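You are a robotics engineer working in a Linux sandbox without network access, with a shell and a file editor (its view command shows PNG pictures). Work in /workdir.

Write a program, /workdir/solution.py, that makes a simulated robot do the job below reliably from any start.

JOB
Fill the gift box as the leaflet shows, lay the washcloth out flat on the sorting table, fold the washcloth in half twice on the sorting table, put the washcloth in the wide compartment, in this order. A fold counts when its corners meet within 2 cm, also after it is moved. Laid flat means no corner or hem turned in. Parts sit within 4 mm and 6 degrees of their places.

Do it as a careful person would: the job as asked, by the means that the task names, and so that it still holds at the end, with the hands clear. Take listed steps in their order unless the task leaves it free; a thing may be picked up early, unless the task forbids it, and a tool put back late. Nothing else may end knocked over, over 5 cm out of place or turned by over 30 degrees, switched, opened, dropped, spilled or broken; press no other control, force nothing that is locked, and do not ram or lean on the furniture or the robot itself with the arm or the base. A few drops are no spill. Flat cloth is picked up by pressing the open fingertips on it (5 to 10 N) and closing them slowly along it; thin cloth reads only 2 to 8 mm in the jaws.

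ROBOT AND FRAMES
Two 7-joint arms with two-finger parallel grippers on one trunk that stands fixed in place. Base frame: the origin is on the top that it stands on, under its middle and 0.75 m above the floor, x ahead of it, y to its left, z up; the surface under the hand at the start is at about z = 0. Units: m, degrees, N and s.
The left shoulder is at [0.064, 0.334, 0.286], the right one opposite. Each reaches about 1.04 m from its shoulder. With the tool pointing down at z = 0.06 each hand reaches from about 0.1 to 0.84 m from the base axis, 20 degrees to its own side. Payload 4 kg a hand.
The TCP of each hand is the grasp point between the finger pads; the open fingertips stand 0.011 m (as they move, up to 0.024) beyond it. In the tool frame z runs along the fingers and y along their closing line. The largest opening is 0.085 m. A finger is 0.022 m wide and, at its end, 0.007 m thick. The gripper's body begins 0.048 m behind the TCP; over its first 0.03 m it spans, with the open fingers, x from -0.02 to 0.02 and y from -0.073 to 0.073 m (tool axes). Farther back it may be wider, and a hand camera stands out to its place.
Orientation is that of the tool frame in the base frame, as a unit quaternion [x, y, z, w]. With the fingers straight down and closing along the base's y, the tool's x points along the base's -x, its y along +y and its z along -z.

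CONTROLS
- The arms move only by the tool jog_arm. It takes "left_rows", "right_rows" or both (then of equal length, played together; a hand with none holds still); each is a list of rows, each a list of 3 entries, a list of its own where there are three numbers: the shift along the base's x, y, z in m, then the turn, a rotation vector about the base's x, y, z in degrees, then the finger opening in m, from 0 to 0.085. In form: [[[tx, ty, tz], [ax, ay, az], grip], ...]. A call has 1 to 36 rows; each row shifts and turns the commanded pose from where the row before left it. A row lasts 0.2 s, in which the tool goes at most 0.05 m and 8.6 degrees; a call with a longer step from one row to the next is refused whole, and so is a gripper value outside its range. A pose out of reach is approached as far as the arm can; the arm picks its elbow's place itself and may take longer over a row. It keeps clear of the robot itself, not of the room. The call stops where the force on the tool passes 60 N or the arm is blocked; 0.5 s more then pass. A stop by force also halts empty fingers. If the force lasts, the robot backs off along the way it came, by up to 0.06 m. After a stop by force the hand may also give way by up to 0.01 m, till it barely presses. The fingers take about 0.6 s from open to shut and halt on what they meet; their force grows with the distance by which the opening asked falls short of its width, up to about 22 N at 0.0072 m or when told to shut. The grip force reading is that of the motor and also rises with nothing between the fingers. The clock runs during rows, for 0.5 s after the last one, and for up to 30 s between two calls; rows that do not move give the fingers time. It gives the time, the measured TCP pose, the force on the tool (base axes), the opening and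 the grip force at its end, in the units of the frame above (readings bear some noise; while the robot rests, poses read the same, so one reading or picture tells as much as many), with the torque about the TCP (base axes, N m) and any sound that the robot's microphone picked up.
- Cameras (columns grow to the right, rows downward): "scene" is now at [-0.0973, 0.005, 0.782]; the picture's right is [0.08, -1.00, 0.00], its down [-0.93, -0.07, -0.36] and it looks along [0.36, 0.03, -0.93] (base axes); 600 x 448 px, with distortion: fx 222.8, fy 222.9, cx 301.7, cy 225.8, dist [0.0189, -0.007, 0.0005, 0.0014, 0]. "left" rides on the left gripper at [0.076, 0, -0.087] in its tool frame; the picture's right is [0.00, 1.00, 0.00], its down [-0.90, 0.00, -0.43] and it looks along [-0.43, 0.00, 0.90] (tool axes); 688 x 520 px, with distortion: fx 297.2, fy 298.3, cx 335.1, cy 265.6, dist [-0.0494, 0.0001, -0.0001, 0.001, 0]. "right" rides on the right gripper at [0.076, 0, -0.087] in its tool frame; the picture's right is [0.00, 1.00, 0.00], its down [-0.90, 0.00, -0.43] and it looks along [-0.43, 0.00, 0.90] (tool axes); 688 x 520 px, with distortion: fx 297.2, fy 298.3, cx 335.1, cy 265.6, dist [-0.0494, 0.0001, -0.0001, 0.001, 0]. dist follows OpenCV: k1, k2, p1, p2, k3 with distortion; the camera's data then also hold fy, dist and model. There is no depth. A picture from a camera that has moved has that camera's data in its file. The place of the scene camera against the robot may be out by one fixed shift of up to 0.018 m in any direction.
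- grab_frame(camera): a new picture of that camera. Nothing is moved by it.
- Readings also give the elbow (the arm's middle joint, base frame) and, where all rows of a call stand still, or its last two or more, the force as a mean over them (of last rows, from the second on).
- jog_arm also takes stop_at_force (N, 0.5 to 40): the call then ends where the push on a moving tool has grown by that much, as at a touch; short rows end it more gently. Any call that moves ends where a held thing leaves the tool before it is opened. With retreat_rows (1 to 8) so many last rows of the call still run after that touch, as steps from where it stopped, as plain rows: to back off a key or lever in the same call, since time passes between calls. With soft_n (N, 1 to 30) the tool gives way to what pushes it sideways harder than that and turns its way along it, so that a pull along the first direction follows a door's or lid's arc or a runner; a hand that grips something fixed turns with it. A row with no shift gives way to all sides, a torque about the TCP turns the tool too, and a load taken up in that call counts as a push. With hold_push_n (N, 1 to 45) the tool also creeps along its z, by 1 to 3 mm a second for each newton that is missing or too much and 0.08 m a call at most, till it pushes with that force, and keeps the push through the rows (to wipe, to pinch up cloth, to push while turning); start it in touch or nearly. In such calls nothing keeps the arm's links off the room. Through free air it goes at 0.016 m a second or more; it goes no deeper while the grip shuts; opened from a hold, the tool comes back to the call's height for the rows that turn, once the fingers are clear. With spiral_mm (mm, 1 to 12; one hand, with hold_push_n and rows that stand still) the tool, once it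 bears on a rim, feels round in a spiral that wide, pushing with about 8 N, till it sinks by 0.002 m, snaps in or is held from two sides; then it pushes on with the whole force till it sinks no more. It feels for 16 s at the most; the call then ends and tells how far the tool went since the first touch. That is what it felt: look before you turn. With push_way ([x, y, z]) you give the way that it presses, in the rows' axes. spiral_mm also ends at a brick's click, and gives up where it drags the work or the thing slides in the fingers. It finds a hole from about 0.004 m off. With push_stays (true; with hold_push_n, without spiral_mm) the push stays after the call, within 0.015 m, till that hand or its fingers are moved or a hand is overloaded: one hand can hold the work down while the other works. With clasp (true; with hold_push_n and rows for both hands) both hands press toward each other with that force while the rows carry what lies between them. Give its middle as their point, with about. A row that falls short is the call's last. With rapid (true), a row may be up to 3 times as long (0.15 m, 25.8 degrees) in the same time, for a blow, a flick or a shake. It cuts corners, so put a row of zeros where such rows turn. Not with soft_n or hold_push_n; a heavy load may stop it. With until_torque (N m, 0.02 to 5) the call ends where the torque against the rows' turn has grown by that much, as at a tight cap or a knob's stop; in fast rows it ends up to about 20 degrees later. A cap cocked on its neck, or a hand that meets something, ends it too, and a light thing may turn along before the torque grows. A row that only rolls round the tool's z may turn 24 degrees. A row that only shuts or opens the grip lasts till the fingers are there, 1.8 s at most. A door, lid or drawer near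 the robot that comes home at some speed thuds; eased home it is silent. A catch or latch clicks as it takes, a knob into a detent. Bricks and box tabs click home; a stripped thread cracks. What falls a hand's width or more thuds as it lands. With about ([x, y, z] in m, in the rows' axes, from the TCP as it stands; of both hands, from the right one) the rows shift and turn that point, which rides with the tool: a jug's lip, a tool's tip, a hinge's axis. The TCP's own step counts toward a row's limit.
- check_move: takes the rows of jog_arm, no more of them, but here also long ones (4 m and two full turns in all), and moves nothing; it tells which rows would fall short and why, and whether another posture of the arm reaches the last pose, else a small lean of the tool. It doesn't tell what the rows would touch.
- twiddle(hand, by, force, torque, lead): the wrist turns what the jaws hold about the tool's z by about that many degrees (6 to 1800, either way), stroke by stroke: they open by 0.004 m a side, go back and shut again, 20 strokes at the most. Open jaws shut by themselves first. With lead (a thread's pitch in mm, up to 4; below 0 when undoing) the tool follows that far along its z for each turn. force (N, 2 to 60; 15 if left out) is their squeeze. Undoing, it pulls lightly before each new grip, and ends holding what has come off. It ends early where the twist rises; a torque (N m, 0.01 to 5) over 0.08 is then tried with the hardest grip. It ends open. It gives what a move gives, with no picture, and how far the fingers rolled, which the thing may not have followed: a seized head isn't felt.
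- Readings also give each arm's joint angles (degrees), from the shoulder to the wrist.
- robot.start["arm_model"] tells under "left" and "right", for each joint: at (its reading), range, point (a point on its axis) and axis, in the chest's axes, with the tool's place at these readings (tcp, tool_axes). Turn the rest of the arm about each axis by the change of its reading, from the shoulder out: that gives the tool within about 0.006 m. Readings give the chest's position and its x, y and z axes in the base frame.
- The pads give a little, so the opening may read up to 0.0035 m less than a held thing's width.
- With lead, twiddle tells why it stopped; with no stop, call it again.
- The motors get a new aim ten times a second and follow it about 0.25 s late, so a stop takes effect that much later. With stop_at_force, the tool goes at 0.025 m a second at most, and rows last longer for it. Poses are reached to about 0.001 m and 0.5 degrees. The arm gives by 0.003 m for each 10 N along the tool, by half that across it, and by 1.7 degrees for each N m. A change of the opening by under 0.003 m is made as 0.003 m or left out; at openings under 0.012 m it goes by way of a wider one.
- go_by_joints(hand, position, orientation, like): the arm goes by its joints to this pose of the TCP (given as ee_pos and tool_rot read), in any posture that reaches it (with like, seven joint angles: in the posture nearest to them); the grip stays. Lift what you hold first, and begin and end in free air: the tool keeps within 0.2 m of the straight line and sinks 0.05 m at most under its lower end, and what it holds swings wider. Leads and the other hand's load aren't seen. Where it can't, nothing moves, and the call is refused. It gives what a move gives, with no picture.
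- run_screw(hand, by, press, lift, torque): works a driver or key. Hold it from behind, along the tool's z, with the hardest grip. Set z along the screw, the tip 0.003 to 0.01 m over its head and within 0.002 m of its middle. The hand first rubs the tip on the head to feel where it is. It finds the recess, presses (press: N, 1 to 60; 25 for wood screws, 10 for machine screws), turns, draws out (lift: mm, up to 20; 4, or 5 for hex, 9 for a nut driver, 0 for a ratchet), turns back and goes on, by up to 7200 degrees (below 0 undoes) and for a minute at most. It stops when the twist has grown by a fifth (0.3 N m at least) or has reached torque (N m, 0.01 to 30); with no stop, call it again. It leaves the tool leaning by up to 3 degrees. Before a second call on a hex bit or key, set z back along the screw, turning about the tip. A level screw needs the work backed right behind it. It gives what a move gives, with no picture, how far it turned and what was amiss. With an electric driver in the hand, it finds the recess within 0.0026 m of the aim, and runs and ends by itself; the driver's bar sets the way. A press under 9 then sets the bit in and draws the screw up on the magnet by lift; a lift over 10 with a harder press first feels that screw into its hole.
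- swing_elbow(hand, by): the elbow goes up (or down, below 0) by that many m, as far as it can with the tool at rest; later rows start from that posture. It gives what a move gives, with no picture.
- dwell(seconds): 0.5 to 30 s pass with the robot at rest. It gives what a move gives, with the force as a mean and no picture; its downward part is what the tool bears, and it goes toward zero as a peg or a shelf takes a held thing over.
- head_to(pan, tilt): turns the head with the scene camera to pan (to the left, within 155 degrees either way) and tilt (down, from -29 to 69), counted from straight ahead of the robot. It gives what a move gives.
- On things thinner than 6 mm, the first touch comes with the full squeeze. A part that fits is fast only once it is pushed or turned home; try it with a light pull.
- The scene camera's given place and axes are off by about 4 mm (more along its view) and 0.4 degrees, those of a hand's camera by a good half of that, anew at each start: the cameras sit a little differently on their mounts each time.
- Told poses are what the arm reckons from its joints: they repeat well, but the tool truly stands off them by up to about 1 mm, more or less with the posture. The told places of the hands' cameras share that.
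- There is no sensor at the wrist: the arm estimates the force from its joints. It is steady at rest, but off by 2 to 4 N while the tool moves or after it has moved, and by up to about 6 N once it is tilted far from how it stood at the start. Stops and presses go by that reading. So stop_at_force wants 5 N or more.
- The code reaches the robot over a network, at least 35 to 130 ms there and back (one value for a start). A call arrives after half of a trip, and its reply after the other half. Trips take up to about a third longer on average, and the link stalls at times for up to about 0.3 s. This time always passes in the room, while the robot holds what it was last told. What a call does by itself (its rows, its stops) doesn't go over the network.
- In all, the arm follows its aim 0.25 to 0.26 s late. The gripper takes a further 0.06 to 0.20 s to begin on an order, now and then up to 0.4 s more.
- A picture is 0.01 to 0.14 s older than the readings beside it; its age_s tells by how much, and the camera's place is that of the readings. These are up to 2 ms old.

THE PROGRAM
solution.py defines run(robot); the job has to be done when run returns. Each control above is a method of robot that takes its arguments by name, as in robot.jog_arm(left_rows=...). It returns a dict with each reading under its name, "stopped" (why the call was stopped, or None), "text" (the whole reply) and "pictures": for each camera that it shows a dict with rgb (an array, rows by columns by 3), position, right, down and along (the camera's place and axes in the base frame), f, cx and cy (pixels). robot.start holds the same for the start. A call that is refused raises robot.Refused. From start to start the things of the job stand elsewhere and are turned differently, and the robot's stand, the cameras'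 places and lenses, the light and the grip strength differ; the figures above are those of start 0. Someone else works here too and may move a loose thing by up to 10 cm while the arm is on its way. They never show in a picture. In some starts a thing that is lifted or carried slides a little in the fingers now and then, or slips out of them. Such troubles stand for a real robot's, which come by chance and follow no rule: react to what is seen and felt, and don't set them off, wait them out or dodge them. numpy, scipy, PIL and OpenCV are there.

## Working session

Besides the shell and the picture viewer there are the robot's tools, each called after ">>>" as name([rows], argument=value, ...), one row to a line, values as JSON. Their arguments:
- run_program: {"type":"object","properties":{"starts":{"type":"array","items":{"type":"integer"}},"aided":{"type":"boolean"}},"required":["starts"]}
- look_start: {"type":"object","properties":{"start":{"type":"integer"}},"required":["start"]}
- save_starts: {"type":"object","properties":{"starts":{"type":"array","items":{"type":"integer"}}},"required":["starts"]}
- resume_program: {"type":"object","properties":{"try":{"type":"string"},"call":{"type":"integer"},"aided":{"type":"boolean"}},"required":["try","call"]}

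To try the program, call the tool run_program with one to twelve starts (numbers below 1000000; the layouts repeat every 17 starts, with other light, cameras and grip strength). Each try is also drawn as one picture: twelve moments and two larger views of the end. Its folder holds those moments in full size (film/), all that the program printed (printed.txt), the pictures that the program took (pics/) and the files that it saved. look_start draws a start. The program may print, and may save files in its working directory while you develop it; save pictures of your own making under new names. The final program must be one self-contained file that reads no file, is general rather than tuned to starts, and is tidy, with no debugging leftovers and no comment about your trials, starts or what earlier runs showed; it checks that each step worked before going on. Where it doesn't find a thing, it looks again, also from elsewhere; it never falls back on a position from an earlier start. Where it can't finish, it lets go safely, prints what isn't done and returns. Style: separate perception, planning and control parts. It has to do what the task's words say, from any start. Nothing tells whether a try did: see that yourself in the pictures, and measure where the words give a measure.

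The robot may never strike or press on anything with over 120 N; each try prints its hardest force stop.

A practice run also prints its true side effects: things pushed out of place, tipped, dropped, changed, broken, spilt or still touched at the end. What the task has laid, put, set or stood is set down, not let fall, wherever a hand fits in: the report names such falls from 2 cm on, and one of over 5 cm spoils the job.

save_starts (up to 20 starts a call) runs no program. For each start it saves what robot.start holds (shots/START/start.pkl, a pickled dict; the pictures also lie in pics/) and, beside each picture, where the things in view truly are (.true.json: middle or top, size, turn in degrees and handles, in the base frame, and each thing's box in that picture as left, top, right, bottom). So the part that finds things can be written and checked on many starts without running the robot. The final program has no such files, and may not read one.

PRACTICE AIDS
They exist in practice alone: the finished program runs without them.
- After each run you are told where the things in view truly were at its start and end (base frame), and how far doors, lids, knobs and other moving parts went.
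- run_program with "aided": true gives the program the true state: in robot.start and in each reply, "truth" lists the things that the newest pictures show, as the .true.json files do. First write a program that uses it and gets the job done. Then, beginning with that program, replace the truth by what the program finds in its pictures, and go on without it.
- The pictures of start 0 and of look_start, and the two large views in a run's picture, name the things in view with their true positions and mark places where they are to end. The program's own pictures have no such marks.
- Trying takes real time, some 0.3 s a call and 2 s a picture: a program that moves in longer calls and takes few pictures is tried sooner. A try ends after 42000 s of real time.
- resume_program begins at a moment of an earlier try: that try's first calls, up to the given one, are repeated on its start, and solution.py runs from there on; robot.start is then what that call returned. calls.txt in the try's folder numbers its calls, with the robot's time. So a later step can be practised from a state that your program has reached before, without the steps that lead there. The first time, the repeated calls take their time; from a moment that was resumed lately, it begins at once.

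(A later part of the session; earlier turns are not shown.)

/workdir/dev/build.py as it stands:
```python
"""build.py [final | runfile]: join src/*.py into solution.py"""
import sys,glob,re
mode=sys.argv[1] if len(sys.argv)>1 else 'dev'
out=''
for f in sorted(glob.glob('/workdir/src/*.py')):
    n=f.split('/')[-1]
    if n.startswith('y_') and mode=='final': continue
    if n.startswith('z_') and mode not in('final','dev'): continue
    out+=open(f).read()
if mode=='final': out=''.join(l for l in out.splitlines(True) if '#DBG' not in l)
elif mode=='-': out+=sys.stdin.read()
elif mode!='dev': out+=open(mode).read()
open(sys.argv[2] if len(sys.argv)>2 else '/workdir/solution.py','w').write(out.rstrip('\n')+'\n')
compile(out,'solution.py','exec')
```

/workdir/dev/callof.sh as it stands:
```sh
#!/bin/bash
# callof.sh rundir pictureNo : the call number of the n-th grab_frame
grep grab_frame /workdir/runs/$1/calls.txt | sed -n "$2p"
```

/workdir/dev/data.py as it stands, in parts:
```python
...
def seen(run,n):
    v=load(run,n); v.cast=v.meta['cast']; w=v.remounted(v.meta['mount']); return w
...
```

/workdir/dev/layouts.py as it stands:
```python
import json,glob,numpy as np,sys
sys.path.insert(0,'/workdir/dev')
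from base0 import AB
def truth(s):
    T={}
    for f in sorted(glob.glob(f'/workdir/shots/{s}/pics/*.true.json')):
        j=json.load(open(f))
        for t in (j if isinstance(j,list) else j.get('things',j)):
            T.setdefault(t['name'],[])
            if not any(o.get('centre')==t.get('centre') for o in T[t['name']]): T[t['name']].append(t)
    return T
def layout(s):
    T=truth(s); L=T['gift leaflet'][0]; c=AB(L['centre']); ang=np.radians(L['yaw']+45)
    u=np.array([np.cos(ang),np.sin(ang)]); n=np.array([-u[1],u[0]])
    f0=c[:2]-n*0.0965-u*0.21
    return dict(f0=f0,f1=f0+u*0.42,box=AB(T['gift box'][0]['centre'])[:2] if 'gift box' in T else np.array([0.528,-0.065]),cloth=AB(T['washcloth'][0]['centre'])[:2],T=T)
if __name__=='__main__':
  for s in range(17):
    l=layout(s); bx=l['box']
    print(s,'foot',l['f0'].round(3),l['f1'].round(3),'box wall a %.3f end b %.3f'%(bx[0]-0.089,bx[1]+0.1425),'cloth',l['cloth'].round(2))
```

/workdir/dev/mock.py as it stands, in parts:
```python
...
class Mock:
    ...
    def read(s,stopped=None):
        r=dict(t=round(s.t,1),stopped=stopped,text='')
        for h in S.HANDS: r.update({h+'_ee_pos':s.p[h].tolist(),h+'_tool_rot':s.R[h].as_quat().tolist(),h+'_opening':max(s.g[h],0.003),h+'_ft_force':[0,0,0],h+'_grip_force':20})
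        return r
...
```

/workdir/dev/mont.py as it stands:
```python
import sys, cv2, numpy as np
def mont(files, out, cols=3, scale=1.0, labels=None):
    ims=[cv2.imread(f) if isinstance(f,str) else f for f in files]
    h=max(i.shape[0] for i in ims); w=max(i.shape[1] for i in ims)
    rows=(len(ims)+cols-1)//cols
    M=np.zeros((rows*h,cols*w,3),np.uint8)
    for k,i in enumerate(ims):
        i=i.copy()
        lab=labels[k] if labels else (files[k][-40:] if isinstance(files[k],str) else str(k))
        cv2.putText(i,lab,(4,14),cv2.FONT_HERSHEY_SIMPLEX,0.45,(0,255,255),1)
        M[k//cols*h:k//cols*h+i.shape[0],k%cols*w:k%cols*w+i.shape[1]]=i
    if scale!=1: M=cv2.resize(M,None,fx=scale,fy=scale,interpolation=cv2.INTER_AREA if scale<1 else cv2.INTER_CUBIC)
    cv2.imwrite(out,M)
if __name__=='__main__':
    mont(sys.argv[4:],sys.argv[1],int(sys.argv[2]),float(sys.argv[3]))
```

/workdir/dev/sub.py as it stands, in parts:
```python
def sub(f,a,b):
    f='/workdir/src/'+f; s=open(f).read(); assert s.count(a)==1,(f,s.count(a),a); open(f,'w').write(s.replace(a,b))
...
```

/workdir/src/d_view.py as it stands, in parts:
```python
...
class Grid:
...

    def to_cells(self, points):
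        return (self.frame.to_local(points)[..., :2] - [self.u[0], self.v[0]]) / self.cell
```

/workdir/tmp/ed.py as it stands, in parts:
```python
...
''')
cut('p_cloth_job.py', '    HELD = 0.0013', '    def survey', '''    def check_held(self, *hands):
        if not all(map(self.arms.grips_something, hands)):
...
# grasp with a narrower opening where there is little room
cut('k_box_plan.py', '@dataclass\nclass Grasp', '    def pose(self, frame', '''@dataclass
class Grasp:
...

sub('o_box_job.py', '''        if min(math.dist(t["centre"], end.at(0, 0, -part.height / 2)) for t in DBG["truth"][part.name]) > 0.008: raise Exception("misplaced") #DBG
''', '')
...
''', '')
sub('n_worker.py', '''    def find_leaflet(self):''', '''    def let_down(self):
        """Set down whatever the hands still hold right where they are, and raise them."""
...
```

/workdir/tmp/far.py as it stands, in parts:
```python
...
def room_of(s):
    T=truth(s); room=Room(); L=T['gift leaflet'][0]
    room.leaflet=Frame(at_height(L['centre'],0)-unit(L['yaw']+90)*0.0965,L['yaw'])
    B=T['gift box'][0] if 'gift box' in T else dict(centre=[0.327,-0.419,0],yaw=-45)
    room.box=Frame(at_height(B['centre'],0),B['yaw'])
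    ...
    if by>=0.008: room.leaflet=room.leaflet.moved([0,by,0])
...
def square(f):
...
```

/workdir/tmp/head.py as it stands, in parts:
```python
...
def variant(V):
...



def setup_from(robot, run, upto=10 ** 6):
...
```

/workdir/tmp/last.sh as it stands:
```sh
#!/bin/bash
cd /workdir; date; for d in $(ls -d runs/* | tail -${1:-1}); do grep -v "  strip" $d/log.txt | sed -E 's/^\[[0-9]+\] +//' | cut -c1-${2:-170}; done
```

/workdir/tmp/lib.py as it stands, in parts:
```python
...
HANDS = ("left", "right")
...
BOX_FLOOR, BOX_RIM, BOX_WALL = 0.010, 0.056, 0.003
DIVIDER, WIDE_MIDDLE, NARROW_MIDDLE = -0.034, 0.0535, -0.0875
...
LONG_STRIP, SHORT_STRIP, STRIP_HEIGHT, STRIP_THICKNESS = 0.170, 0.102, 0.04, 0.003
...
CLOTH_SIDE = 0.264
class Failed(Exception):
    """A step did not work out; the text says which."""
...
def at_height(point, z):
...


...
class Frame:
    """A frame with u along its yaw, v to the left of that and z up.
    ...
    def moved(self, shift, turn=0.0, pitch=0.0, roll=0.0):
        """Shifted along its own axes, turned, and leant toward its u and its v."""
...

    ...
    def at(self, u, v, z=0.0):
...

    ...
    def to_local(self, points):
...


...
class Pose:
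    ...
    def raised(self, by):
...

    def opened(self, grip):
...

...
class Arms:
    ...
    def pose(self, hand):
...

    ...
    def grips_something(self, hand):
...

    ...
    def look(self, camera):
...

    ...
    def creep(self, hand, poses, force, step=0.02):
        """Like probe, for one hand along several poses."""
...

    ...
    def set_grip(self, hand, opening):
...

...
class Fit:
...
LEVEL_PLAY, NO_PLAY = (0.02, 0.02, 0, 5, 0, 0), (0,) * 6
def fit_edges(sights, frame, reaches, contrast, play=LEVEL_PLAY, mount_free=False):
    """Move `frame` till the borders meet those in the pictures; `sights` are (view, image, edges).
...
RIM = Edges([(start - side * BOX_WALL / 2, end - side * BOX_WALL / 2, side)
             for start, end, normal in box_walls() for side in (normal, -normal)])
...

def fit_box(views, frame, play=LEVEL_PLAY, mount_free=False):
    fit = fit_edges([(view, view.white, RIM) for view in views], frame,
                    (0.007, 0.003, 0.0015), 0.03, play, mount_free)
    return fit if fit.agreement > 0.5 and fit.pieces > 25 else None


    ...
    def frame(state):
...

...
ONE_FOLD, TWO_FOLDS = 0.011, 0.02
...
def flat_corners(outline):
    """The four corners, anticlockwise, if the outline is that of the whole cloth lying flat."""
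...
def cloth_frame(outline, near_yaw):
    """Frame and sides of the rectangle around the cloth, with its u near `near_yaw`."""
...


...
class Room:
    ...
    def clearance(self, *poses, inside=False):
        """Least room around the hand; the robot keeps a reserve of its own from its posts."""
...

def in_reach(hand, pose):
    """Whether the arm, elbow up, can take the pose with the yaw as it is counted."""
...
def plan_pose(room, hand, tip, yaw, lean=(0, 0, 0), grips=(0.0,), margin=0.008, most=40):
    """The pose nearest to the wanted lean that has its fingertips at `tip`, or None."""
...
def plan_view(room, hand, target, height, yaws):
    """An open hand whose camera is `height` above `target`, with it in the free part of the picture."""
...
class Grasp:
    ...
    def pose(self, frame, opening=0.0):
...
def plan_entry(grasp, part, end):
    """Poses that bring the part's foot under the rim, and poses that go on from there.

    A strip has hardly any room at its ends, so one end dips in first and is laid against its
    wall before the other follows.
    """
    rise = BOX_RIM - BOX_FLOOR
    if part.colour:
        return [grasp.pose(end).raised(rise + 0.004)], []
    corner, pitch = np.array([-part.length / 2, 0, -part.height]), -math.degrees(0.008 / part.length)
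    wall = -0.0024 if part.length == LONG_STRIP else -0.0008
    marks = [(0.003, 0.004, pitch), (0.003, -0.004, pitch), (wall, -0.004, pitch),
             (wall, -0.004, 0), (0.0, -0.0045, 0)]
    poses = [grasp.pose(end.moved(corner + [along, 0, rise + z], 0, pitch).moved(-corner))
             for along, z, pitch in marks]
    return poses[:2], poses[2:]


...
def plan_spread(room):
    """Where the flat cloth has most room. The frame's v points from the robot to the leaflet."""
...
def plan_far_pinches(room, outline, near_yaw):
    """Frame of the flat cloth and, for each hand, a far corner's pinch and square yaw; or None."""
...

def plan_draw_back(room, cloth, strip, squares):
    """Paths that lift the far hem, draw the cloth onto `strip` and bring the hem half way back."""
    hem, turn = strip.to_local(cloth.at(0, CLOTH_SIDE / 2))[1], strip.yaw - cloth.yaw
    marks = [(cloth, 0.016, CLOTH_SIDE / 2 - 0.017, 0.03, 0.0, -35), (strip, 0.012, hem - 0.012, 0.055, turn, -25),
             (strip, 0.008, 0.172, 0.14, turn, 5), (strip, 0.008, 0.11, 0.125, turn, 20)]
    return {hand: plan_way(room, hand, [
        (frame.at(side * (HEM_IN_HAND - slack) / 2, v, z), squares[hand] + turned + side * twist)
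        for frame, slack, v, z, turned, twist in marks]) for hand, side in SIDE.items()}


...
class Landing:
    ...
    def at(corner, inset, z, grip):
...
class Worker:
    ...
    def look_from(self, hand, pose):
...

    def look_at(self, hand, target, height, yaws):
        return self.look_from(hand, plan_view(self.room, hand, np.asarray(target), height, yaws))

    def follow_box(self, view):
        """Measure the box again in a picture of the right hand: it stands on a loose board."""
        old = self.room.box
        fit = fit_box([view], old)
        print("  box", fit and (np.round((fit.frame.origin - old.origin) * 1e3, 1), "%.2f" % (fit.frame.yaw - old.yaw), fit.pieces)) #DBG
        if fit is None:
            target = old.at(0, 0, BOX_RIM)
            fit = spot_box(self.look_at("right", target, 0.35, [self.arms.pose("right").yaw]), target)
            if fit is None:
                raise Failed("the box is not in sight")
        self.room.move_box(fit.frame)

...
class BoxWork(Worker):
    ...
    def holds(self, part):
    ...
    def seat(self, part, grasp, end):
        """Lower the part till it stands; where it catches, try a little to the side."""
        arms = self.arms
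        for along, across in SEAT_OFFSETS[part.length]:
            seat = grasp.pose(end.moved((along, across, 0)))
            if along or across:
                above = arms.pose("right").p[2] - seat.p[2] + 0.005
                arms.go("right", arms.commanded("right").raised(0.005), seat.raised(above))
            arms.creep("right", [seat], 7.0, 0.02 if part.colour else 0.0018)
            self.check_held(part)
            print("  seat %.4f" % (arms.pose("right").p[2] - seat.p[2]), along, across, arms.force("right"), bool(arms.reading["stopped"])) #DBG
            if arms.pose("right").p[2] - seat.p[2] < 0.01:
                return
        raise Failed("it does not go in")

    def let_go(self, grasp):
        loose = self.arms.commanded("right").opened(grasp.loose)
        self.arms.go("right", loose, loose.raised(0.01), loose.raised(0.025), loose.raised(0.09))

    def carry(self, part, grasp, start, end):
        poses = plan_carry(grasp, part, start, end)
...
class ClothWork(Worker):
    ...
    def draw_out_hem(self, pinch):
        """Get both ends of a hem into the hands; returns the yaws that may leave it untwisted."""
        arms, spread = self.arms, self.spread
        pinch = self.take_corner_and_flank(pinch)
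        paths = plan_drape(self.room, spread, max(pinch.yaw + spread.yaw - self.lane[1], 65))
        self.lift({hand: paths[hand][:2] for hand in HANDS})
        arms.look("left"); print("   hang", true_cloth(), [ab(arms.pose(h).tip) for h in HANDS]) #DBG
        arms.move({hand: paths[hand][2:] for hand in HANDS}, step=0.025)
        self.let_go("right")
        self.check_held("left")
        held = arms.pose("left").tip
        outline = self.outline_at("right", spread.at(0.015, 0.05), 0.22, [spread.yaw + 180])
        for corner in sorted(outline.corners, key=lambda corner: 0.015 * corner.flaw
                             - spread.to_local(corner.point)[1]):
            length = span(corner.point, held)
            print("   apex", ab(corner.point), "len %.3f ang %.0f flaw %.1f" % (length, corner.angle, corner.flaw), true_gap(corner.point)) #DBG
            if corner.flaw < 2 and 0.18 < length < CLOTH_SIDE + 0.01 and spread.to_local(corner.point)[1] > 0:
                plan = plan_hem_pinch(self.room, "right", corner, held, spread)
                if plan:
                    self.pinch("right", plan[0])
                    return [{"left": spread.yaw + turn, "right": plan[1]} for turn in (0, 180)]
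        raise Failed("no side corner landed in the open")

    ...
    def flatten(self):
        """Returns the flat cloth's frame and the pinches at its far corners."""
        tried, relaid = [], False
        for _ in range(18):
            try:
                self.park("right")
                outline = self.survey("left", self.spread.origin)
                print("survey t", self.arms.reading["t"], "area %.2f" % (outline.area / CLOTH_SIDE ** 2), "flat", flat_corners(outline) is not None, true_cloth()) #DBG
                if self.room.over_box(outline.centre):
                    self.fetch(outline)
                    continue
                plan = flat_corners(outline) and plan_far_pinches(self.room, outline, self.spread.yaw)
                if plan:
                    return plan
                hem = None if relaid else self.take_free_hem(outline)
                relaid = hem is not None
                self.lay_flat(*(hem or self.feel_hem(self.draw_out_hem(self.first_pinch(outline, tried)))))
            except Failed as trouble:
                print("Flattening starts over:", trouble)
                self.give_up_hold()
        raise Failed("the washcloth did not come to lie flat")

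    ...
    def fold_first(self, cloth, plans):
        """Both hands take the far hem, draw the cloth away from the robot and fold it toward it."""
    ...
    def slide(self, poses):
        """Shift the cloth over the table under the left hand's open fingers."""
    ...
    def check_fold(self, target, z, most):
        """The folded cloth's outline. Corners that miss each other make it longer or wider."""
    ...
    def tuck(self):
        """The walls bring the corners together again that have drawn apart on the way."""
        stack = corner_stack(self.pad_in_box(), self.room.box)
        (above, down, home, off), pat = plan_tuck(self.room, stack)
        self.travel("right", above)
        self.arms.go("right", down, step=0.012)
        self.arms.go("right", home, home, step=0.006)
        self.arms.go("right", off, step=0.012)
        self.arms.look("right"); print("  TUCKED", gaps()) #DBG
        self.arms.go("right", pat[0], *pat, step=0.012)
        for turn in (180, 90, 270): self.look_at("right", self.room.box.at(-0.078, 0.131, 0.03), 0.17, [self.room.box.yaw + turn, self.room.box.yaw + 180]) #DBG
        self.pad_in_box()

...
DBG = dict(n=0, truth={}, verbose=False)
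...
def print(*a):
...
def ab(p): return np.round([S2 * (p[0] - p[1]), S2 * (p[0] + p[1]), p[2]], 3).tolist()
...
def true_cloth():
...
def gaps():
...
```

```bash
cd /workdir; cat dev/sub.py; python3 - <<'E'
exec(open('dev/sub.py').read())
sub('k_cloth_plan','''def plan_draw_back(''','''def plan_shift(room, outline, spread):
    """Poses, one to a row, that slide the flat cloth till its far hem is well within `spread`."""
    cloth = cloth_frame(outline, spread.yaw)[0]
    shift = spread.at(0, CLOTH_SIDE / 2 - 0.008) - cloth.at(0, CLOTH_SIDE / 2)
    end = plan_pose(room, "left", spread.at(0, -0.055), spread.yaw + 270, grips=(0.08,))
    if end is None:
        raise Failed("no room to slide the cloth")
    return [end.opened(0.08).shifted(-shift * share) for share in np.linspace(1, 0, 6)]


def plan_draw_back(''')
sub('p_cloth_job','''        tried, relaid = [], False
        for _ in range(18):''','''        tried, relaid, shifted = [], False, False
        for _ in range(30):''')
sub('p_cloth_job','''                plan = flat_corners(outline) and plan_far_pinches(self.room, outline, self.spread.yaw)
                if plan:
                    return plan
''','''                flat = flat_corners(outline) is not None
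                plan = flat and plan_far_pinches(self.room, outline, self.spread.yaw)
                if plan:
                    return plan
                shifted = flat and not shifted
                if shifted:
                    self.slide(plan_shift(self.room, outline, self.spread))
                    continue
''')
sub('k_box_plan','''    A strip has hardly any room at its ends, so one end dips in first and is laid against its
    wall before the other follows.
    """
    rise = BOX_RIM - BOX_FLOOR
    if part.colour:
        return [grasp.pose(end).raised(rise + 0.004)], []
    corner, pitch = np.array([-part.length / 2, 0, -part.height]), -math.degrees(0.008 / part.length)
    wall = -0.0024 if part.length == LONG_STRIP else -0.0008
    marks = [(0.003, 0.004, pitch), (0.003, -0.004, pitch), (wall, -0.004, pitch),
             (wall, -0.004, 0), (0.0, -0.0045, 0)]
''','''    A strip has hardly any room at its ends. The long one dips in askew and is turned straight
    between the walls; of a short one, one end is laid against its wall before the other follows.
    """
    rise = BOX_RIM - BOX_FLOOR
    if part.colour:
        return [grasp.pose(end).raised(rise + 0.004)], []
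    if part.length == LONG_STRIP:
        poses = [grasp.pose(end.moved((0, 0, rise + z), turn)) for z, turn in ((0.004, 18), (-0.007, 18), (-0.007, 0))]
        return poses[:2], poses[2:]
    corner, pitch = np.array([-part.length / 2, 0, -part.height]), -math.degrees(0.008 / part.length)
    marks = [(0.003, 0.004, pitch), (0.003, -0.004, pitch), (-0.0008, -0.004, pitch),
             (-0.0008, -0.004, 0), (0.0, -0.0045, 0)]
''')
sub('o_box_job','''            arms.creep("right", [seat], 7.0, 0.02 if part.colour else 0.0018)''','''            arms.creep("right", [seat], 18.0 if part.length == LONG_STRIP else 7.0, 0.02 if part.colour else 0.0018)''')
E
cat > tmp/r21.py <<'E'
def run(robot):
    run, pic = variant(eval(open('/workdir/tmp/jobs').read()))
    arms, room, w = setup_from(robot, run, pic)
    def stop(*a): raise Exception("one round only")
    w.first_pinch = stop
    try:
        cloth, plans = w.flatten()
        w.fold_first(cloth, plans); w.check_fold(w.strip.at(0, 0.065), ONE_FOLD, (0.286, 0.145))
    except Exception:
        import traceback; print('CRASH', traceback.format_exc()[-400:])
    print('end', arms.reading['t'])
E
echo 0 > tmp/count; echo '[("113_start155",98),("113_start155",116)]' > tmp/jobs; cat tmp/head.py tmp/r21.py | python3 dev/build.py -; dev/callof.sh 113_start155 98; dev/callof.sh 113_start155 116
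```

```text
def sub(f,a,b):
    f='/workdir/src/'+f; s=open(f).read(); assert s.count(a)==1,(f,s.count(a),a); open(f,'w').write(s.replace(a,b))
def cut(f,a,b,new=''):
    f='/workdir/src/'+f; s=open(f).read(); i=s.index(a); j=s.index(b,i) if b else len(s); open(f,'w').write(s[:i]+new+s[j:])
461 832.1 s grab_frame
572 1057.8 s grab_frameTraceback (most recent call last):
  File "<stdin>", line 2, in <module>
  File "<string>", line 2, in sub
FileNotFoundError: [Errno 2] No such file or directory: '/workdir/src/k_cloth_plan'
```

```bash
cd /workdir; cat > dev/sub.py <<'E'
def _p(f): return '/workdir/src/'+f+('' if f.endswith('.py') else '.py')
def sub(f,a,b):
    f=_p(f); s=open(f).read(); assert s.count(a)==1,(f,s.count(a),a); open(f,'w').write(s.replace(a,b))
def cut(f,a,b,new=''):
    f=_p(f); s=open(f).read(); i=s.index(a); j=s.index(b,i) if b else len(s); open(f,'w').write(s[:i]+new+s[j:])
E
python3 - <<'E'
exec(open('dev/sub.py').read())
sub('k_cloth_plan','''def plan_draw_back(''','''def plan_shift(room, outline, spread):
    """Poses, one to a row, that slide the flat cloth till its far hem is well within `spread`."""
    cloth = cloth_frame(outline, spread.yaw)[0]
    shift = spread.at(0, CLOTH_SIDE / 2 - 0.008) - cloth.at(0, CLOTH_SIDE / 2)
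    end = plan_pose(room, "left", spread.at(0, -0.055), spread.yaw + 270, grips=(0.08,))
    if end is None:
        raise Failed("no room to slide the cloth")
    return [end.opened(0.08).shifted(-shift * share) for share in np.linspace(1, 0, 6)]


def plan_draw_back(''')
sub('p_cloth_job','''        tried, relaid = [], False
        for _ in range(18):''','''        tried, relaid, shifted = [], False, False
        for _ in range(30):''')
sub('p_cloth_job','''                plan = flat_corners(outline) and plan_far_pinches(self.room, outline, self.spread.yaw)
                if plan:
                    return plan
''','''                flat = flat_corners(outline) is not None
                plan = flat and plan_far_pinches(self.room, outline, self.spread.yaw)
                if plan:
                    return plan
                shifted = flat and not shifted
                if shifted:
                    self.slide(plan_shift(self.room, outline, self.spread))
                    continue
''')
sub('k_box_plan','''    A strip has hardly any room at its ends, so one end dips in first and is laid against its
    wall before the other follows.
    """
    rise = BOX_RIM - BOX_FLOOR
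    if part.colour:
        return [grasp.pose(end).raised(rise + 0.004)], []
    corner, pitch = np.array([-part.length / 2, 0, -part.height]), -math.degrees(0.008 / part.length)
    wall = -0.0024 if part.length == LONG_STRIP else -0.0008
    marks = [(0.003, 0.004, pitch), (0.003, -0.004, pitch), (wall, -0.004, pitch),
             (wall, -0.004, 0), (0.0, -0.0045, 0)]
''','''    A strip has hardly any room at its ends. The long one dips in askew and is turned straight
    between the walls; of a short one, one end is laid against its wall before the other follows.
    """
    rise = BOX_RIM - BOX_FLOOR
    if part.colour:
        return [grasp.pose(end).raised(rise + 0.004)], []
    if part.length == LONG_STRIP:
        poses = [grasp.pose(end.moved((0, 0, rise + z), turn)) for z, turn in ((0.004, 18), (-0.007, 18), (-0.007, 0))]
        return poses[:2], poses[2:]
    corner, pitch = np.array([-part.length / 2, 0, -part.height]), -math.degrees(0.008 / part.length)
    marks = [(0.003, 0.004, pitch), (0.003, -0.004, pitch), (-0.0008, -0.004, pitch),
             (-0.0008, -0.004, 0), (0.0, -0.0045, 0)]
''')
sub('o_box_job','''            arms.creep("right", [seat], 7.0, 0.02 if part.colour else 0.0018)''','''            arms.creep("right", [seat], 18.0 if part.length == LONG_STRIP else 7.0, 0.02 if part.colour else 0.0018)''')
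E
echo 0 > tmp/count; cat tmp/head.py tmp/r21.py | python3 dev/build.py -; cat >> tmp/far.py <<'E'
  for s in range(17):
    room,by=room_of(s); sp=plan_spread(room); p=plan_shift(room,square(sp.moved((0.01,0.02,0))),sp); print(s,round(p[0].yaw),p[0].lean,[in_reach('left',q) for q in p[::5]],'%.3f'%room.clearance(*p))
E
python3 tmp/far.py | tail -17
```

```text
0 232 [0. 0. 0.] [True, True] 0.028
1 222 [0. 0. 0.] [True, True] 0.033
2 216 [0. 0. 0.] [True, True] 0.027
3 228 [0. 0. 0.] [True, True] 0.027
4 223 [0. 0. 0.] [True, True] 0.031
5 239 [0. 0. 0.] [True, True] 0.035
6 232 [0. 0. 0.] [True, True] 0.028
7 234 [0. 0. 0.] [True, True] 0.029
8 233 [0. 0. 0.] [True, True] 0.028
9 221 [0. 0. 0.] [True, True] 0.029
10 221 [0. 0. 0.] [True, True] 0.023
11 229 [0. 0. 0.] [True, True] 0.024
12 217 [0. 0. 0.] [True, True] 0.033
13 231 [0. 0. 0.] [True, True] 0.028
14 220 [0. 0. 0.] [True, True] 0.029
15 225 [0. 0. 0.] [True, True] 0.029
16 221 [0. 0. 0.] [True, True] 0.027
```

>>> resume_program(try="113_start155", call=461, aided=true)

```text
start 155: the program ran to its end; ended at 885 s after 31 calls; force stops 0; side effects: none; picture: runs/117_start155/film.png
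truly, at the start (base frame, m): long strip middle [0.531, -0.516, 0.028], turned -45.0 degrees; short strip middle [0.46, -0.587, 0.028], turned -45.0 degrees; short strip middle [0.495, -0.551, 0.028], turned -45.0 degrees; pink jar middle [0.418, -0.633, 0.04], turned -7.0 degrees; yellow jar middle [0.42, -0.769, 0.04], turned -88.0 degrees; green jar middle [0.365, -0.58, 0.04], turned -32.0 degrees; purple jar middle [0.311, -0.633, 0.04], turned -107.0 degrees; orange jar middle [0.475, -0.717, 0.04], turned 19.0 degrees; blue jar middle [0.364, -0.686, 0.04], turned -82.0 degrees; washcloth middle [0.06, -0.143, 0.022], its own corners [[0.095, -0.177, 0.003], [0.057, -0.065, 0.007], [0.008, -0.168, 0.035], [0.061, -0.25, 0.003]], 28% lying open; sorting table top [0.327, -0.224, 0.0], turned -45.0 degrees; wide compartment top [0.33, -0.417, 0.01], turned -45.0 degrees; gift leaflet middle [0.392, -0.066, 0.133], turned -60.0 degrees; gift box middle [0.292, -0.455, 0.031], turned -45.0 degrees; gift board middle [0.371, -0.534, 0.01], turned -45.0 degrees
truly, at the end (base frame, m): long strip middle [0.232, -0.517, 0.03], turned -45.0 degrees; short strip middle [0.211, -0.496, 0.03], turned 45.0 degrees; short strip middle [0.252, -0.537, 0.03], turned -135.0 degrees; pink jar middle [0.209, -0.457, 0.043], turned -7.0 degrees; yellow jar middle [0.251, -0.499, 0.043], turned -88.0 degrees; green jar middle [0.291, -0.539, 0.043], turned -44.0 degrees; purple jar middle [0.172, -0.495, 0.043], turned -108.0 degrees; orange jar middle [0.213, -0.536, 0.043], turned 19.0 degrees; blue jar middle [0.254, -0.576, 0.043], turned -82.0 degrees; washcloth middle [0.191, -0.13, 0.006], its own corners [[0.206, -0.272, 0.01], [0.064, -0.053, 0.01], [0.065,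 -0.059, 0.003], [0.222, -0.278, 0.005]], 53% lying open; sorting table top [0.327, -0.224, 0.0], turned -45.0 degrees; wide compartment top [0.332, -0.417, 0.01], turned -45.0 degrees; gift leaflet middle [0.418, -0.046, 0.133], turned -56.0 degrees; gift board middle [0.372, -0.534, 0.01], turned -45.0 degrees; gift box middle [0.294, -0.455, 0.031], turned -45.0 degrees; teal t-shirt middle [0.571, -0.824, 0.037], its own corners (two of the hem, then the upper outer ends) [[0.627, -0.88, 0.002], [0.567, -0.836, 0.001], [0.603, -0.723, 0.001], [0.551, -0.92, 0.001]], the middle of its top edge [0.521, -0.755, 0.005], 19% lying open
truly, parts that move: right drawer of the table slides from 0 (shut) to 310 (open) mm: 0 at the start, 0 to 0 on the way, 0 at the end
```

```bash
cd /workdir; tmp/last.sh 1
```

```text
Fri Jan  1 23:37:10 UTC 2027
('113_start155', 98)
survey t 833.4 area 1.01 flat True ('open 1.00 top 0.014', [[0.407, 0.107, 0.014], [0.162, 0.183, 0.012], [0.076, -0.064, 0.003], [0.333, -0.142, 0.006]])
survey t 849.6 area 1.01 flat True ('open 1.00 top 0.013', [[0.403, 0.093, 0.013], [0.162, 0.175, 0.013], [0.071, -0.074, 0.003], [0.326, -0.156, 0.005]])
pinched left z 0.0082 op 0.0036 gf 21.6 lean [15. -1.  0.] c1:25mm
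pinched right z 0.0047 op 0.004 gf 2.1 lean [-0.  0.  0.] c0:25mm
lower left [-0.02, 0.021, 0.004] c2:2mm
lower right [-0.02, 0.003, 0.004] c3:3mm
lower left [-0.001, -0.003, 0.0] c2:1mm
lower right [-0.003, -0.002, -0.0] c3:6mm
land {'left': ([0.1, 0.019, 0.02], [-3.0, 10.0]), 'right': ([0.33, -0.014, 0.02], [-11.0, -11.0])}
elbow right 0.121 -> 0.076 [-19.3, 24.6, 63.8, 93.3, -22.2, 76.7, 41.3] [-28.7, 19.5, 46.9, 93.4, -14.5, 73.5, 33.1] [0.671, -0.318, 0.28]
unwind right [-28.7, 19.5, 46.9, 93.4, -14.5, 73.5, 33.1]
-> [-61.4, 16.2, 1.9, 92.4, -0.3, 71.4, 18.2]
FOLD rect [0.2771 0.136 ] area 0.0356 gap3d 0.018 xy 0.017 top 0.020 W [-5, 4, 10] E [-16, -7, 10]
end 885.3
```

```bash
cd /workdir; python3 - <<'E'
import glob,re
n=0
for f in sorted(glob.glob('runs/*/log.txt')):
    if int(f[5:8]) not in (44,45,65,96,113): continue
    L=open(f).read().split('\n'); n+=1
    for i,l in enumerate(L):
        if 'needs another try' in l and ('left the tool' in l or 'not in the fingers' in l):
            print(f[5:-8], l[:60]); 
            for k in (i-1,i+1):
                print('     ',L[k][:150])
print(n)
E
grep -n "" runs/096_start145/log.txt | sed -n '/\[46\]/,$p' | cut -c1-170 | head -40
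```

```text
044_start102 [17] The short strip needs another try: stopped in row 6 (ri
      [17]    jog right t 73.7 [0.668, -0.008, 0.142] goal [0.499, -0.125, 0.142] yaw 96/45 F [-1.8  0.1  0.2] op 0.0 stopped in row 6 (right hand): the hel
      [18]    truth [{'name': 'short strip', 'centre': [0.495, -0.551, 0.028], 'size': [0.102, 0.003, 0.04], 'yaw': -45.0, 'tilt': 0, 'foot_top_z': [0.008, 
044_start102 [33] The short strip needs another try: stopped in row 4 (ri
      [33]    jog right t 135.2 [0.765, -0.039, 0.137] goal [0.765, -0.04, 0.142] yaw 135/135 F [-1.7  1.6  0.4] op 0.0 stopped in row 4 (right hand): the h
      [34]    truth [{'name': 'short strip', 'centre': [0.497, -0.553, 0.028], 'size': [0.102, 0.003, 0.04], 'yaw': -45.0, 'tilt': 0, 'foot_top_z': [0.008, 
096_start145 [48] The purple jar needs another try: it is not in the fing
      [48]    trim [-0.1  0.1  0.3] 0.01 -> [-0.1 -0.   0.1] 0.01
      [49]    truth [([0.495, -0.187, 0.071], 12.0, 81)]
096_start146 [10] The long strip needs another try: stopped in row 5 (rig
      [10]    jog right t 54.1 [0.66, -0.019, 0.133] goal [0.527, -0.153, 0.134] yaw 135/135 F [-0.4 -1.4  0. ] op 0.0 stopped in row 5 (right hand): the he
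      [11]    truth [([0.703, 0.041, 0.02], -1.0, 77)]
096_start146 [69] The short strip needs another try: it is not in the fin
      [69]   gripped 0.0 [-0.9 -0.1  1.3]
      [70]    truth [([0.501, -0.148, 0.03], -90.0, 0), ([0.554, -0.15, 0.03], 1.0, 0)]
096_start150 [46] The purple jar needs another try: it is not in the fing
      [46]   gripped 0.0 [-1.  -0.2  0.7]
      [47]    truth [([0.693, -0.095, 0.04], -64.0, 0)]
113_start153 [48] The purple jar needs another try: it is not in the fing
      [48]   gripped 0.0 [0.7 0.3 0.4]
      [49]    truth [([0.725, -0.112, 0.04], -65.0, 0)]
113_start158 [18] The short strip needs another try: stopped in row 4 (ri
      [18]    jog right t 112.5 [0.766, 0.011, 0.142] goal [0.766, 0.01, 0.142] yaw 135/135 F [-0.1 -1.5 -1.6] op 0.0 stopped in row 4 (right hand): the hel
      [19]    truth [([0.499, -0.153, 0.03], -90.0, 0), ([0.742, 0.01, 0.028], 0.0, 0)]
113_start158 [42] The green jar needs another try: stopped in row 4 (righ
      [42]    jog right t 244.4 [0.669, -0.102, 0.167] goal [0.669, -0.102, 0.167] yaw 315/315 F [-0.4 -2.6  0.7] op 0.0 stopped in row 4 (right hand): the 
      [43]    truth [([0.675, -0.106, 0.04], 7.0, 0)]
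113_start158 [47] The green jar needs another try: it is not in the finge
      [47]   gripped 0.0 [-0.2 -0.6 -0.1]
      [48]    truth [([0.751, -0.074, 0.04], -8.0, 0)]
49
95:[46]   gripped 0.0371 [ 0.2 -0.5  1.1]
96:[47]   box None
97:[48]   above [-50.1, -146.5, -206.4] y0.0 t79/11.6@-120 op 0.0853
98:[48]    trim [-0.1  0.1  0.3] 0.01 -> [-0.1 -0.   0.1] 0.01
99:[48] The purple jar needs another try: it is not in the fingers
100:[49]    truth [([0.495, -0.187, 0.071], 12.0, 81)]
101:[53]   lid ('[0.3, -0.6, -1.2] y0.0 t81/45.7@140', 19)
102:[54]   lid None
103:[56]   lid None
104:[56] The purple jar needs another try: the purple jar is not in sight
105:[57]    truth [([0.495, -0.187, 0.071], 12.0, 81)]
106:[58]   lid ('[-0.7, 2.0, -9.0] y0.0 t81/39.3@141', 20)
107:[59]   lid None
108:[61]   lid None
109:[63]   lid None
110:[65]   lid None
111:[67]   lid None
112:[67] The purple jar needs another try: the purple jar is not in sight
113:[68]    truth [([0.495, -0.187, 0.071], 12.0, 81)]
114:[69]   lid None
115:[71]   lid None
116:[73]   lid None
117:[75]   lid ('[-0.4, 1.2, -6.7] y0.0 t81/42.3@138', 20)
118:[76]   lid None
119:[78]   lid ('[0.2, 1.0, -5.7] y0.0 t81/43.7@137', 19)
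120:[79]   lid None
121:[79] The purple jar needs another try: the purple jar is not in sight
122:[80]    truth [([0.495, -0.187, 0.071], 12.0, 81)]
123:[81]   lid None
124:[83]   lid None
125:[85]   lid None
126:[87]   lid None
127:[89]   lid ('[0.5, -1.1, -0.6] y0.0 t81/42.9@137', 20)
128:[90]   lid None
129:[90] The purple jar needs another try: the purple jar is not in sight
130:[91]    truth [([0.495, -0.187, 0.071], 12.0, 81)]
131:[91] Traceback (most recent call last):
132:  File "solution.py", line 2479, in run
133:    box.fill(plan_parts(survey.explore(box.look_around)))
134:    ~~~~~~~~^^^^^^^^^^^^^^^^^^^^^^^^^^^^^^^^^^^^^^^^^^^^^
```

```bash
cd /workdir; python3 - <<'E'
exec(open('dev/sub.py').read())
sub('n_worker','''    def look_at(self, hand, target, height, yaws):
        return self.look_from(hand, plan_view(self.room, hand, np.asarray(target), height, yaws))
''','''    def look_at(self, hand, target, height, yaws):
        """A picture of `target`; the fingers open to clear the view unless they hold something."""
        pose = plan_view(self.room, hand, np.asarray(target), height, yaws)
        return self.look_from(hand, pose.opened(0.0) if self.arms.grips_something(hand) else pose)
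''')
sub('o_box_job','''            if arms.pose("right").p[2] - seat.p[2] < 0.01:
                return
        raise''','''            if arms.pose("right").p[2] - seat.p[2] < 0.01:
                return
        if part.length == LONG_STRIP:
            # Wedged, it would lift the box; let loose for a moment, it comes free or drops home.
            arms.set_grip("right", grasp.loose)
            arms.set_grip("right", 0.0)
            if not self.holds(part):
                return
        raise''')
E
grep -n "look_at\|plan_view" src/*.py | grep -v "def "; python3 dev/mont.py tmp/m.jpg 2 1.3 runs/096_start146/v011.png runs/096_start146/v012.png runs/096_start145/v047.png runs/096_start146/v009.png; sed -n 1,22p runs/096_start146/log.txt | cut -c1-160
```

```text
src/k_box_plan.py:151:    return plan_view(room, "right", lid, 0.18, yaws)
src/n_worker.py:36:        pose = plan_view(self.room, hand, np.asarray(target), height, yaws)
src/n_worker.py:46:            fit = spot_box(self.look_at("right", target, 0.35, [self.arms.pose("right").yaw]), target)
src/n_worker.py:65:            view = self.look_at("left", (x, y, 0), 0.5, (225, 180, 270))
src/n_worker.py:85:            overview = self.look_at("right", (x, y, 0), 0.45, (45, 90, 135))
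src/n_worker.py:89:                views = [self.look_at("right", box.at(0.02, -0.05, BOX_RIM), height, [box.yaw + turn])
src/n_worker.py:101:        view = self.look_at("left", box.at(0, 0.03, BOX_RIM), 0.24, [box.yaw + 180, box.yaw + 270])
src/n_worker.py:110:            view = self.look_at("left", leaflet.at(u, 0, 0.04), height, [leaflet.yaw + 270])
src/n_worker.py:125:                look_at_parts()
src/o_box_job.py:31:        view = self.look_at("right", box.at(u, v), 0.36, [box.yaw + turn, box.yaw + turn + 180])
src/o_box_job.py:45:                view = self.look_at("right", strip.at(0, side * 0.045), 0.14, [strip.yaw - side * 90])
src/p_cloth_job.py:14:            pose = plan_view(self.room, hand, at_height(target, 0), height, yaws)
src/p_cloth_job.py:97:        pose = plan_view(self.room, hand, at_height(target, 0), height, yaws)
src/p_cloth_job.py:338:        view = self.look_at("right", box.at(0, WIDE_MIDDLE), 0.25, [box.yaw + turn for turn in (90, 180, 270)])
src/p_cloth_job.py:378:        for turn in (180, 90, 270): self.look_at("right", self.room.box.at(-0.078, 0.131, 0.03), 0.17, [self.room.box.yaw + turn, self.room.box.yaw + 180]) #DBG
[5] box [0.528, -0.065, 0.0] -45.206188640316455 0.9975369458128078 [ 0.00152027  0.00261515 -0.00142196  0.00371763  0.00150286  0.00377351]
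[8] long strip t 36.2
[9]   rough [0.4, -0.2, 0.0] y0.3 t0/0.0@45 28
[10]   fine [0.5, 0.2, 0.0] y0.3 t0/0.0@45 27
[10]   grasp long strip Grasp(along=0.0, depth=0.024, lean=0, width=0.003, wide=0.013600000000000001) yaws 135 135 room 0.0120 0.0163
[10]   gripped 0.0027 [-1.  -1.1 -0.5]
[10]    jog right t 54.1 [0.66, -0.019, 0.133] goal [0.527, -0.153, 0.134] yaw 135/135 F [-0.4 -1.4  0. ] op 0.0 stopped in row 5 (right hand): the held thing l
[10] The long strip needs another try: stopped in row 5 (right hand): the held thing left the tool; the commanded pose is now the measured one
[11]    truth [([0.703, 0.041, 0.02], -1.0, 77)]
[12]   rough [-6.9, -23.8, -8.0] y0.5 t77/0.0@45 25
[13]   fine None 9
[14]   fine None 15
[15]   rough [-5.8, -5.4, -8.0] y-0.0 t77/0.0@45 20
[16]   fine None 15
[17]   fine None 10
[18]   rough [-5.1, 22.0, -8.0] y0.3 t77/0.0@45 15
[19]   fine None 8
[20]   fine None 17
[21]   rough [-52.3, 80.9, -8.0] y-0.9 t77/0.0@45 15
[22]   fine None 15
[23]   fine None 15
[23] The long strip needs another try: the long strip is not in sight
```

View /workdir/tmp/m.jpg

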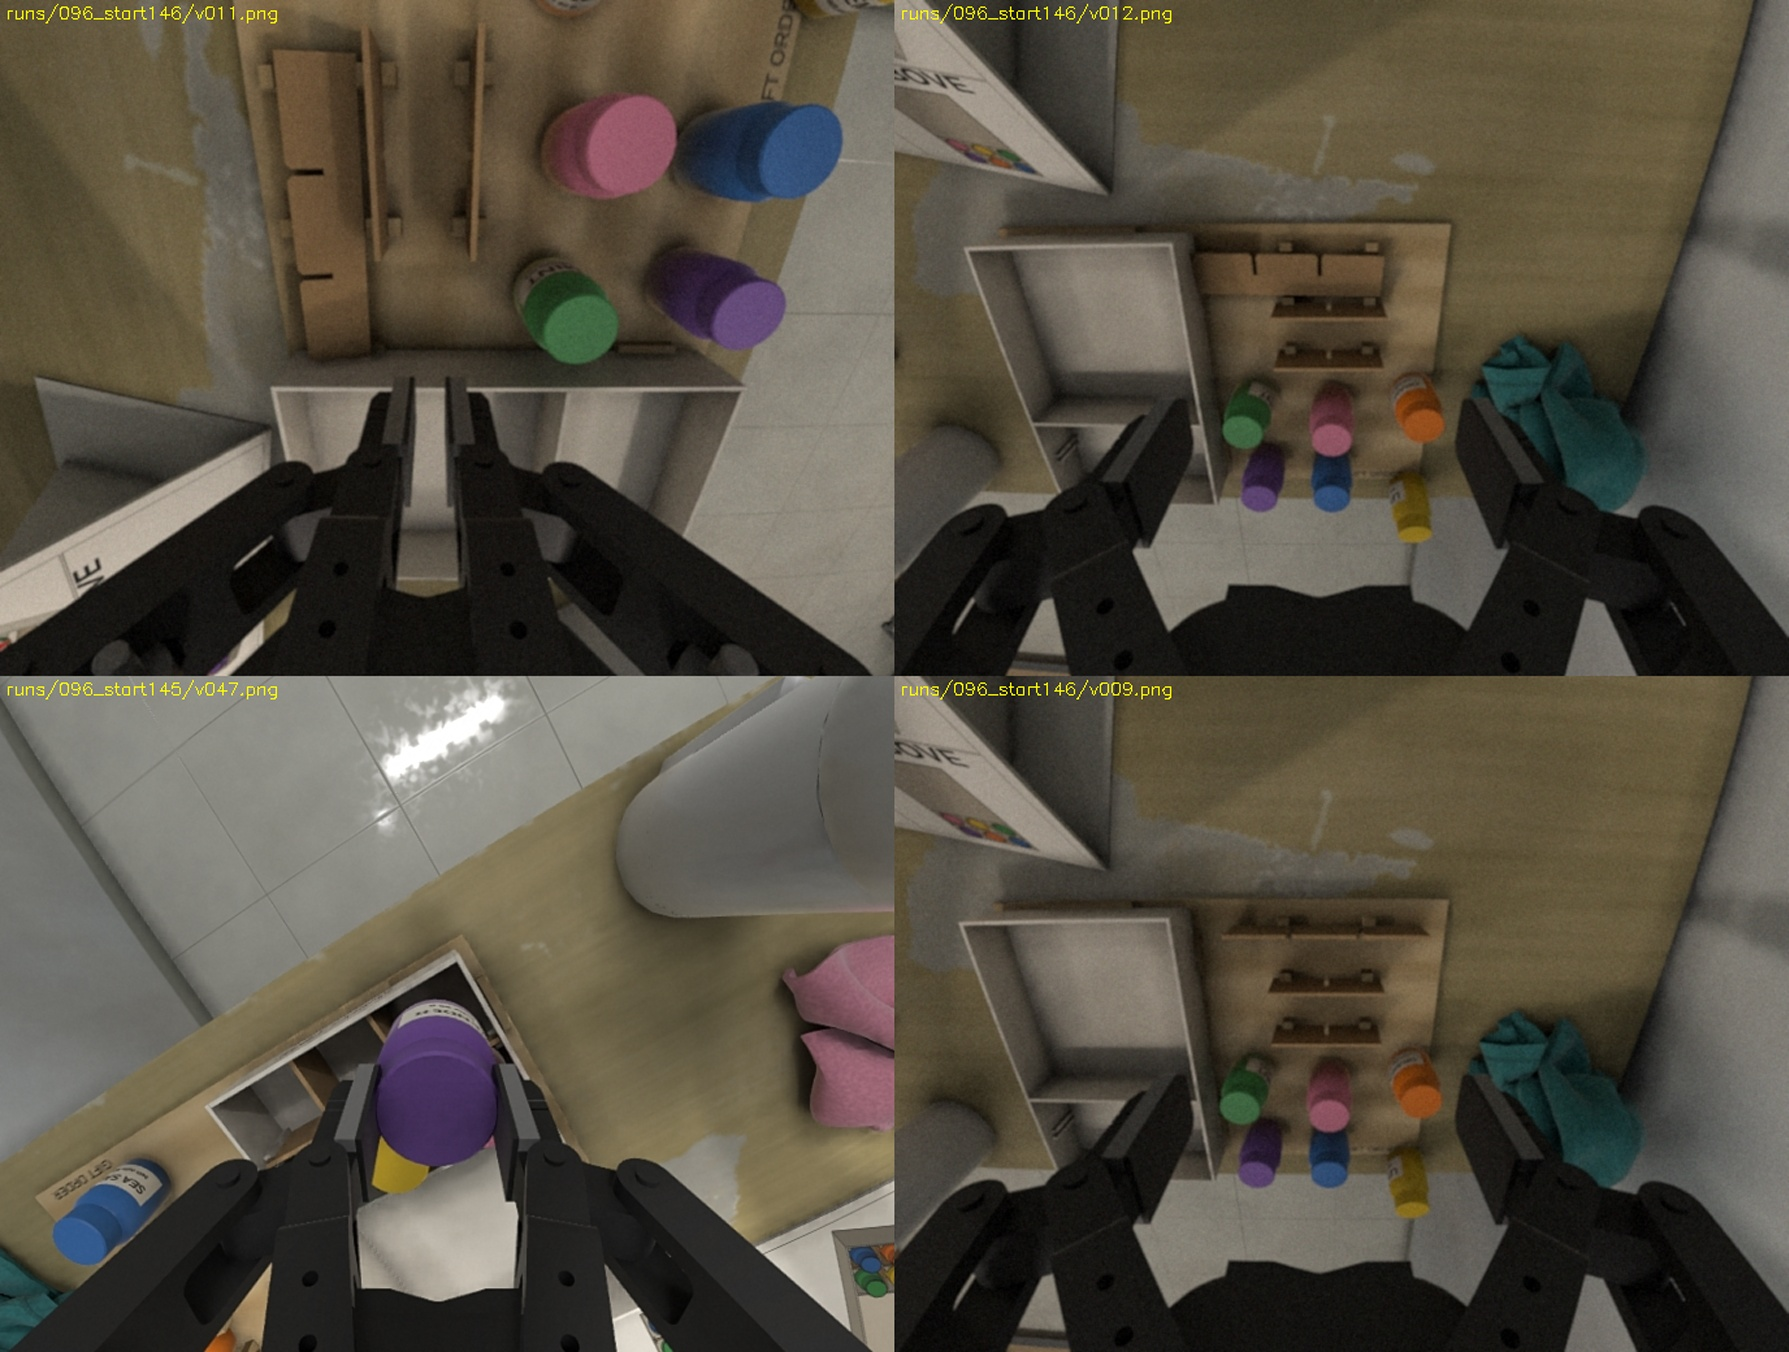

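```bash
cd /workdir; cat > tmp/fb.py <<'E'
exec(open('dev/data.py').read())
import re
for f in sorted(glob.glob('runs/096*/log.txt')+glob.glob('runs/113*/log.txt')):
    run=f.split('/')[1]
    for m in re.finditer(r"\[(\d+)\]   box (None|\(array.*?, (\d+)\))\n",open(f).read()):
        if m.group(2)=='None' or int(m.group(3))<30:
            v=seen(run,int(m.group(1))); v.opening=0.037 if 'above' in open(f).read().split(m.group(0))[1][:20] else 0.042
            B=v.T.get('gift box')
            if not B: print(run,m.group(1),'no truth'); continue
            box=Frame(at_height(B[0]['centre'],0),B[0]['yaw'])
            fit=fit_edges([(v,v.white,RIM)],box,(0.007,0.003,0.0015),0.03)
            print(run,m.group(1),m.group(3),fit.pieces,'%.2f'%fit.agreement,box.to_local(fit.frame.at(0,NARROW_MIDDLE))*1e3+[0,87.5,0],'%.2f'%(fit.frame.yaw-box.yaw))
E
python3 tmp/fb.py
```

```text
096_start138 39 29 29 0.64 [0.1 1.3 0. ] 0.07
096_start141 39 29 30 0.71 [ 1.2 -1.4  0. ] -0.44
096_start145 47 None 25 0.60 [ 0.2 -1.2  0. ] -0.24
113_start153 54 28 28 0.64 [0.4 0.9 0. ] 0.83
113_start154 41 27 27 0.63 [-0.4  0.1  0. ] -0.03
113_start155 39 26 26 0.59 [-0.6 -0.2  0. ] -0.42
113_start156 19 None 15 0.23 [1.3 5.3 0. ] 0.37
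113_start160 49 29 29 0.69 [-1.  -0.1  0. ] -0.33
113_start163 55 27 27 0.61 [-1.1 -1.2  0. ] 0.01
```

```bash
cd /workdir; python3 - <<'E'
exec(open('dev/sub.py').read())
sub('e_shapes','''def fit_box(views, frame, play=LEVEL_PLAY, mount_free=False):''','''def fit_box(views, frame, play=LEVEL_PLAY, mount_free=False, least=25):''')
sub('e_shapes','''    return fit if fit.agreement > 0.5 and fit.pieces > 25 else None''','''    return fit if fit.agreement > 0.5 and fit.pieces > least else None''')
sub('n_worker','fit = fit_box([view], old)','fit = fit_box([view], old, least=18)')
sub('p_cloth_job','''        arms.look("left"); print("   hang", true_cloth(), [ab(arms.pose(h).tip) for h in HANDS]) #DBG
''','')
sub('p_cloth_job','''        self.arms.look("right"); print("  TUCKED", gaps()) #DBG
''','')
sub('p_cloth_job','''        for turn in (180, 90, 270): self.look_at("right", self.room.box.at(-0.078, 0.131, 0.03), 0.17, [self.room.box.yaw + turn, self.room.box.yaw + 180]) #DBG
''','')
cut('d_view','\n    def to_cells',None,'\n\n')
E
tail -8 src/d_view.py; python3 dev/build.py dev
```

```text
        return self.frame.to_base(np.stack([u, v, np.full_like(u, z)], -1))

    def to_base(self, cells, z=0.0):
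        """Points in the room for (column, row) pairs."""
        local = np.asarray(cells, float) * self.cell + [self.u[0], self.v[0]]
        return self.frame.to_base(np.concatenate([local, np.full_like(local[..., :1], z)], -1))
```

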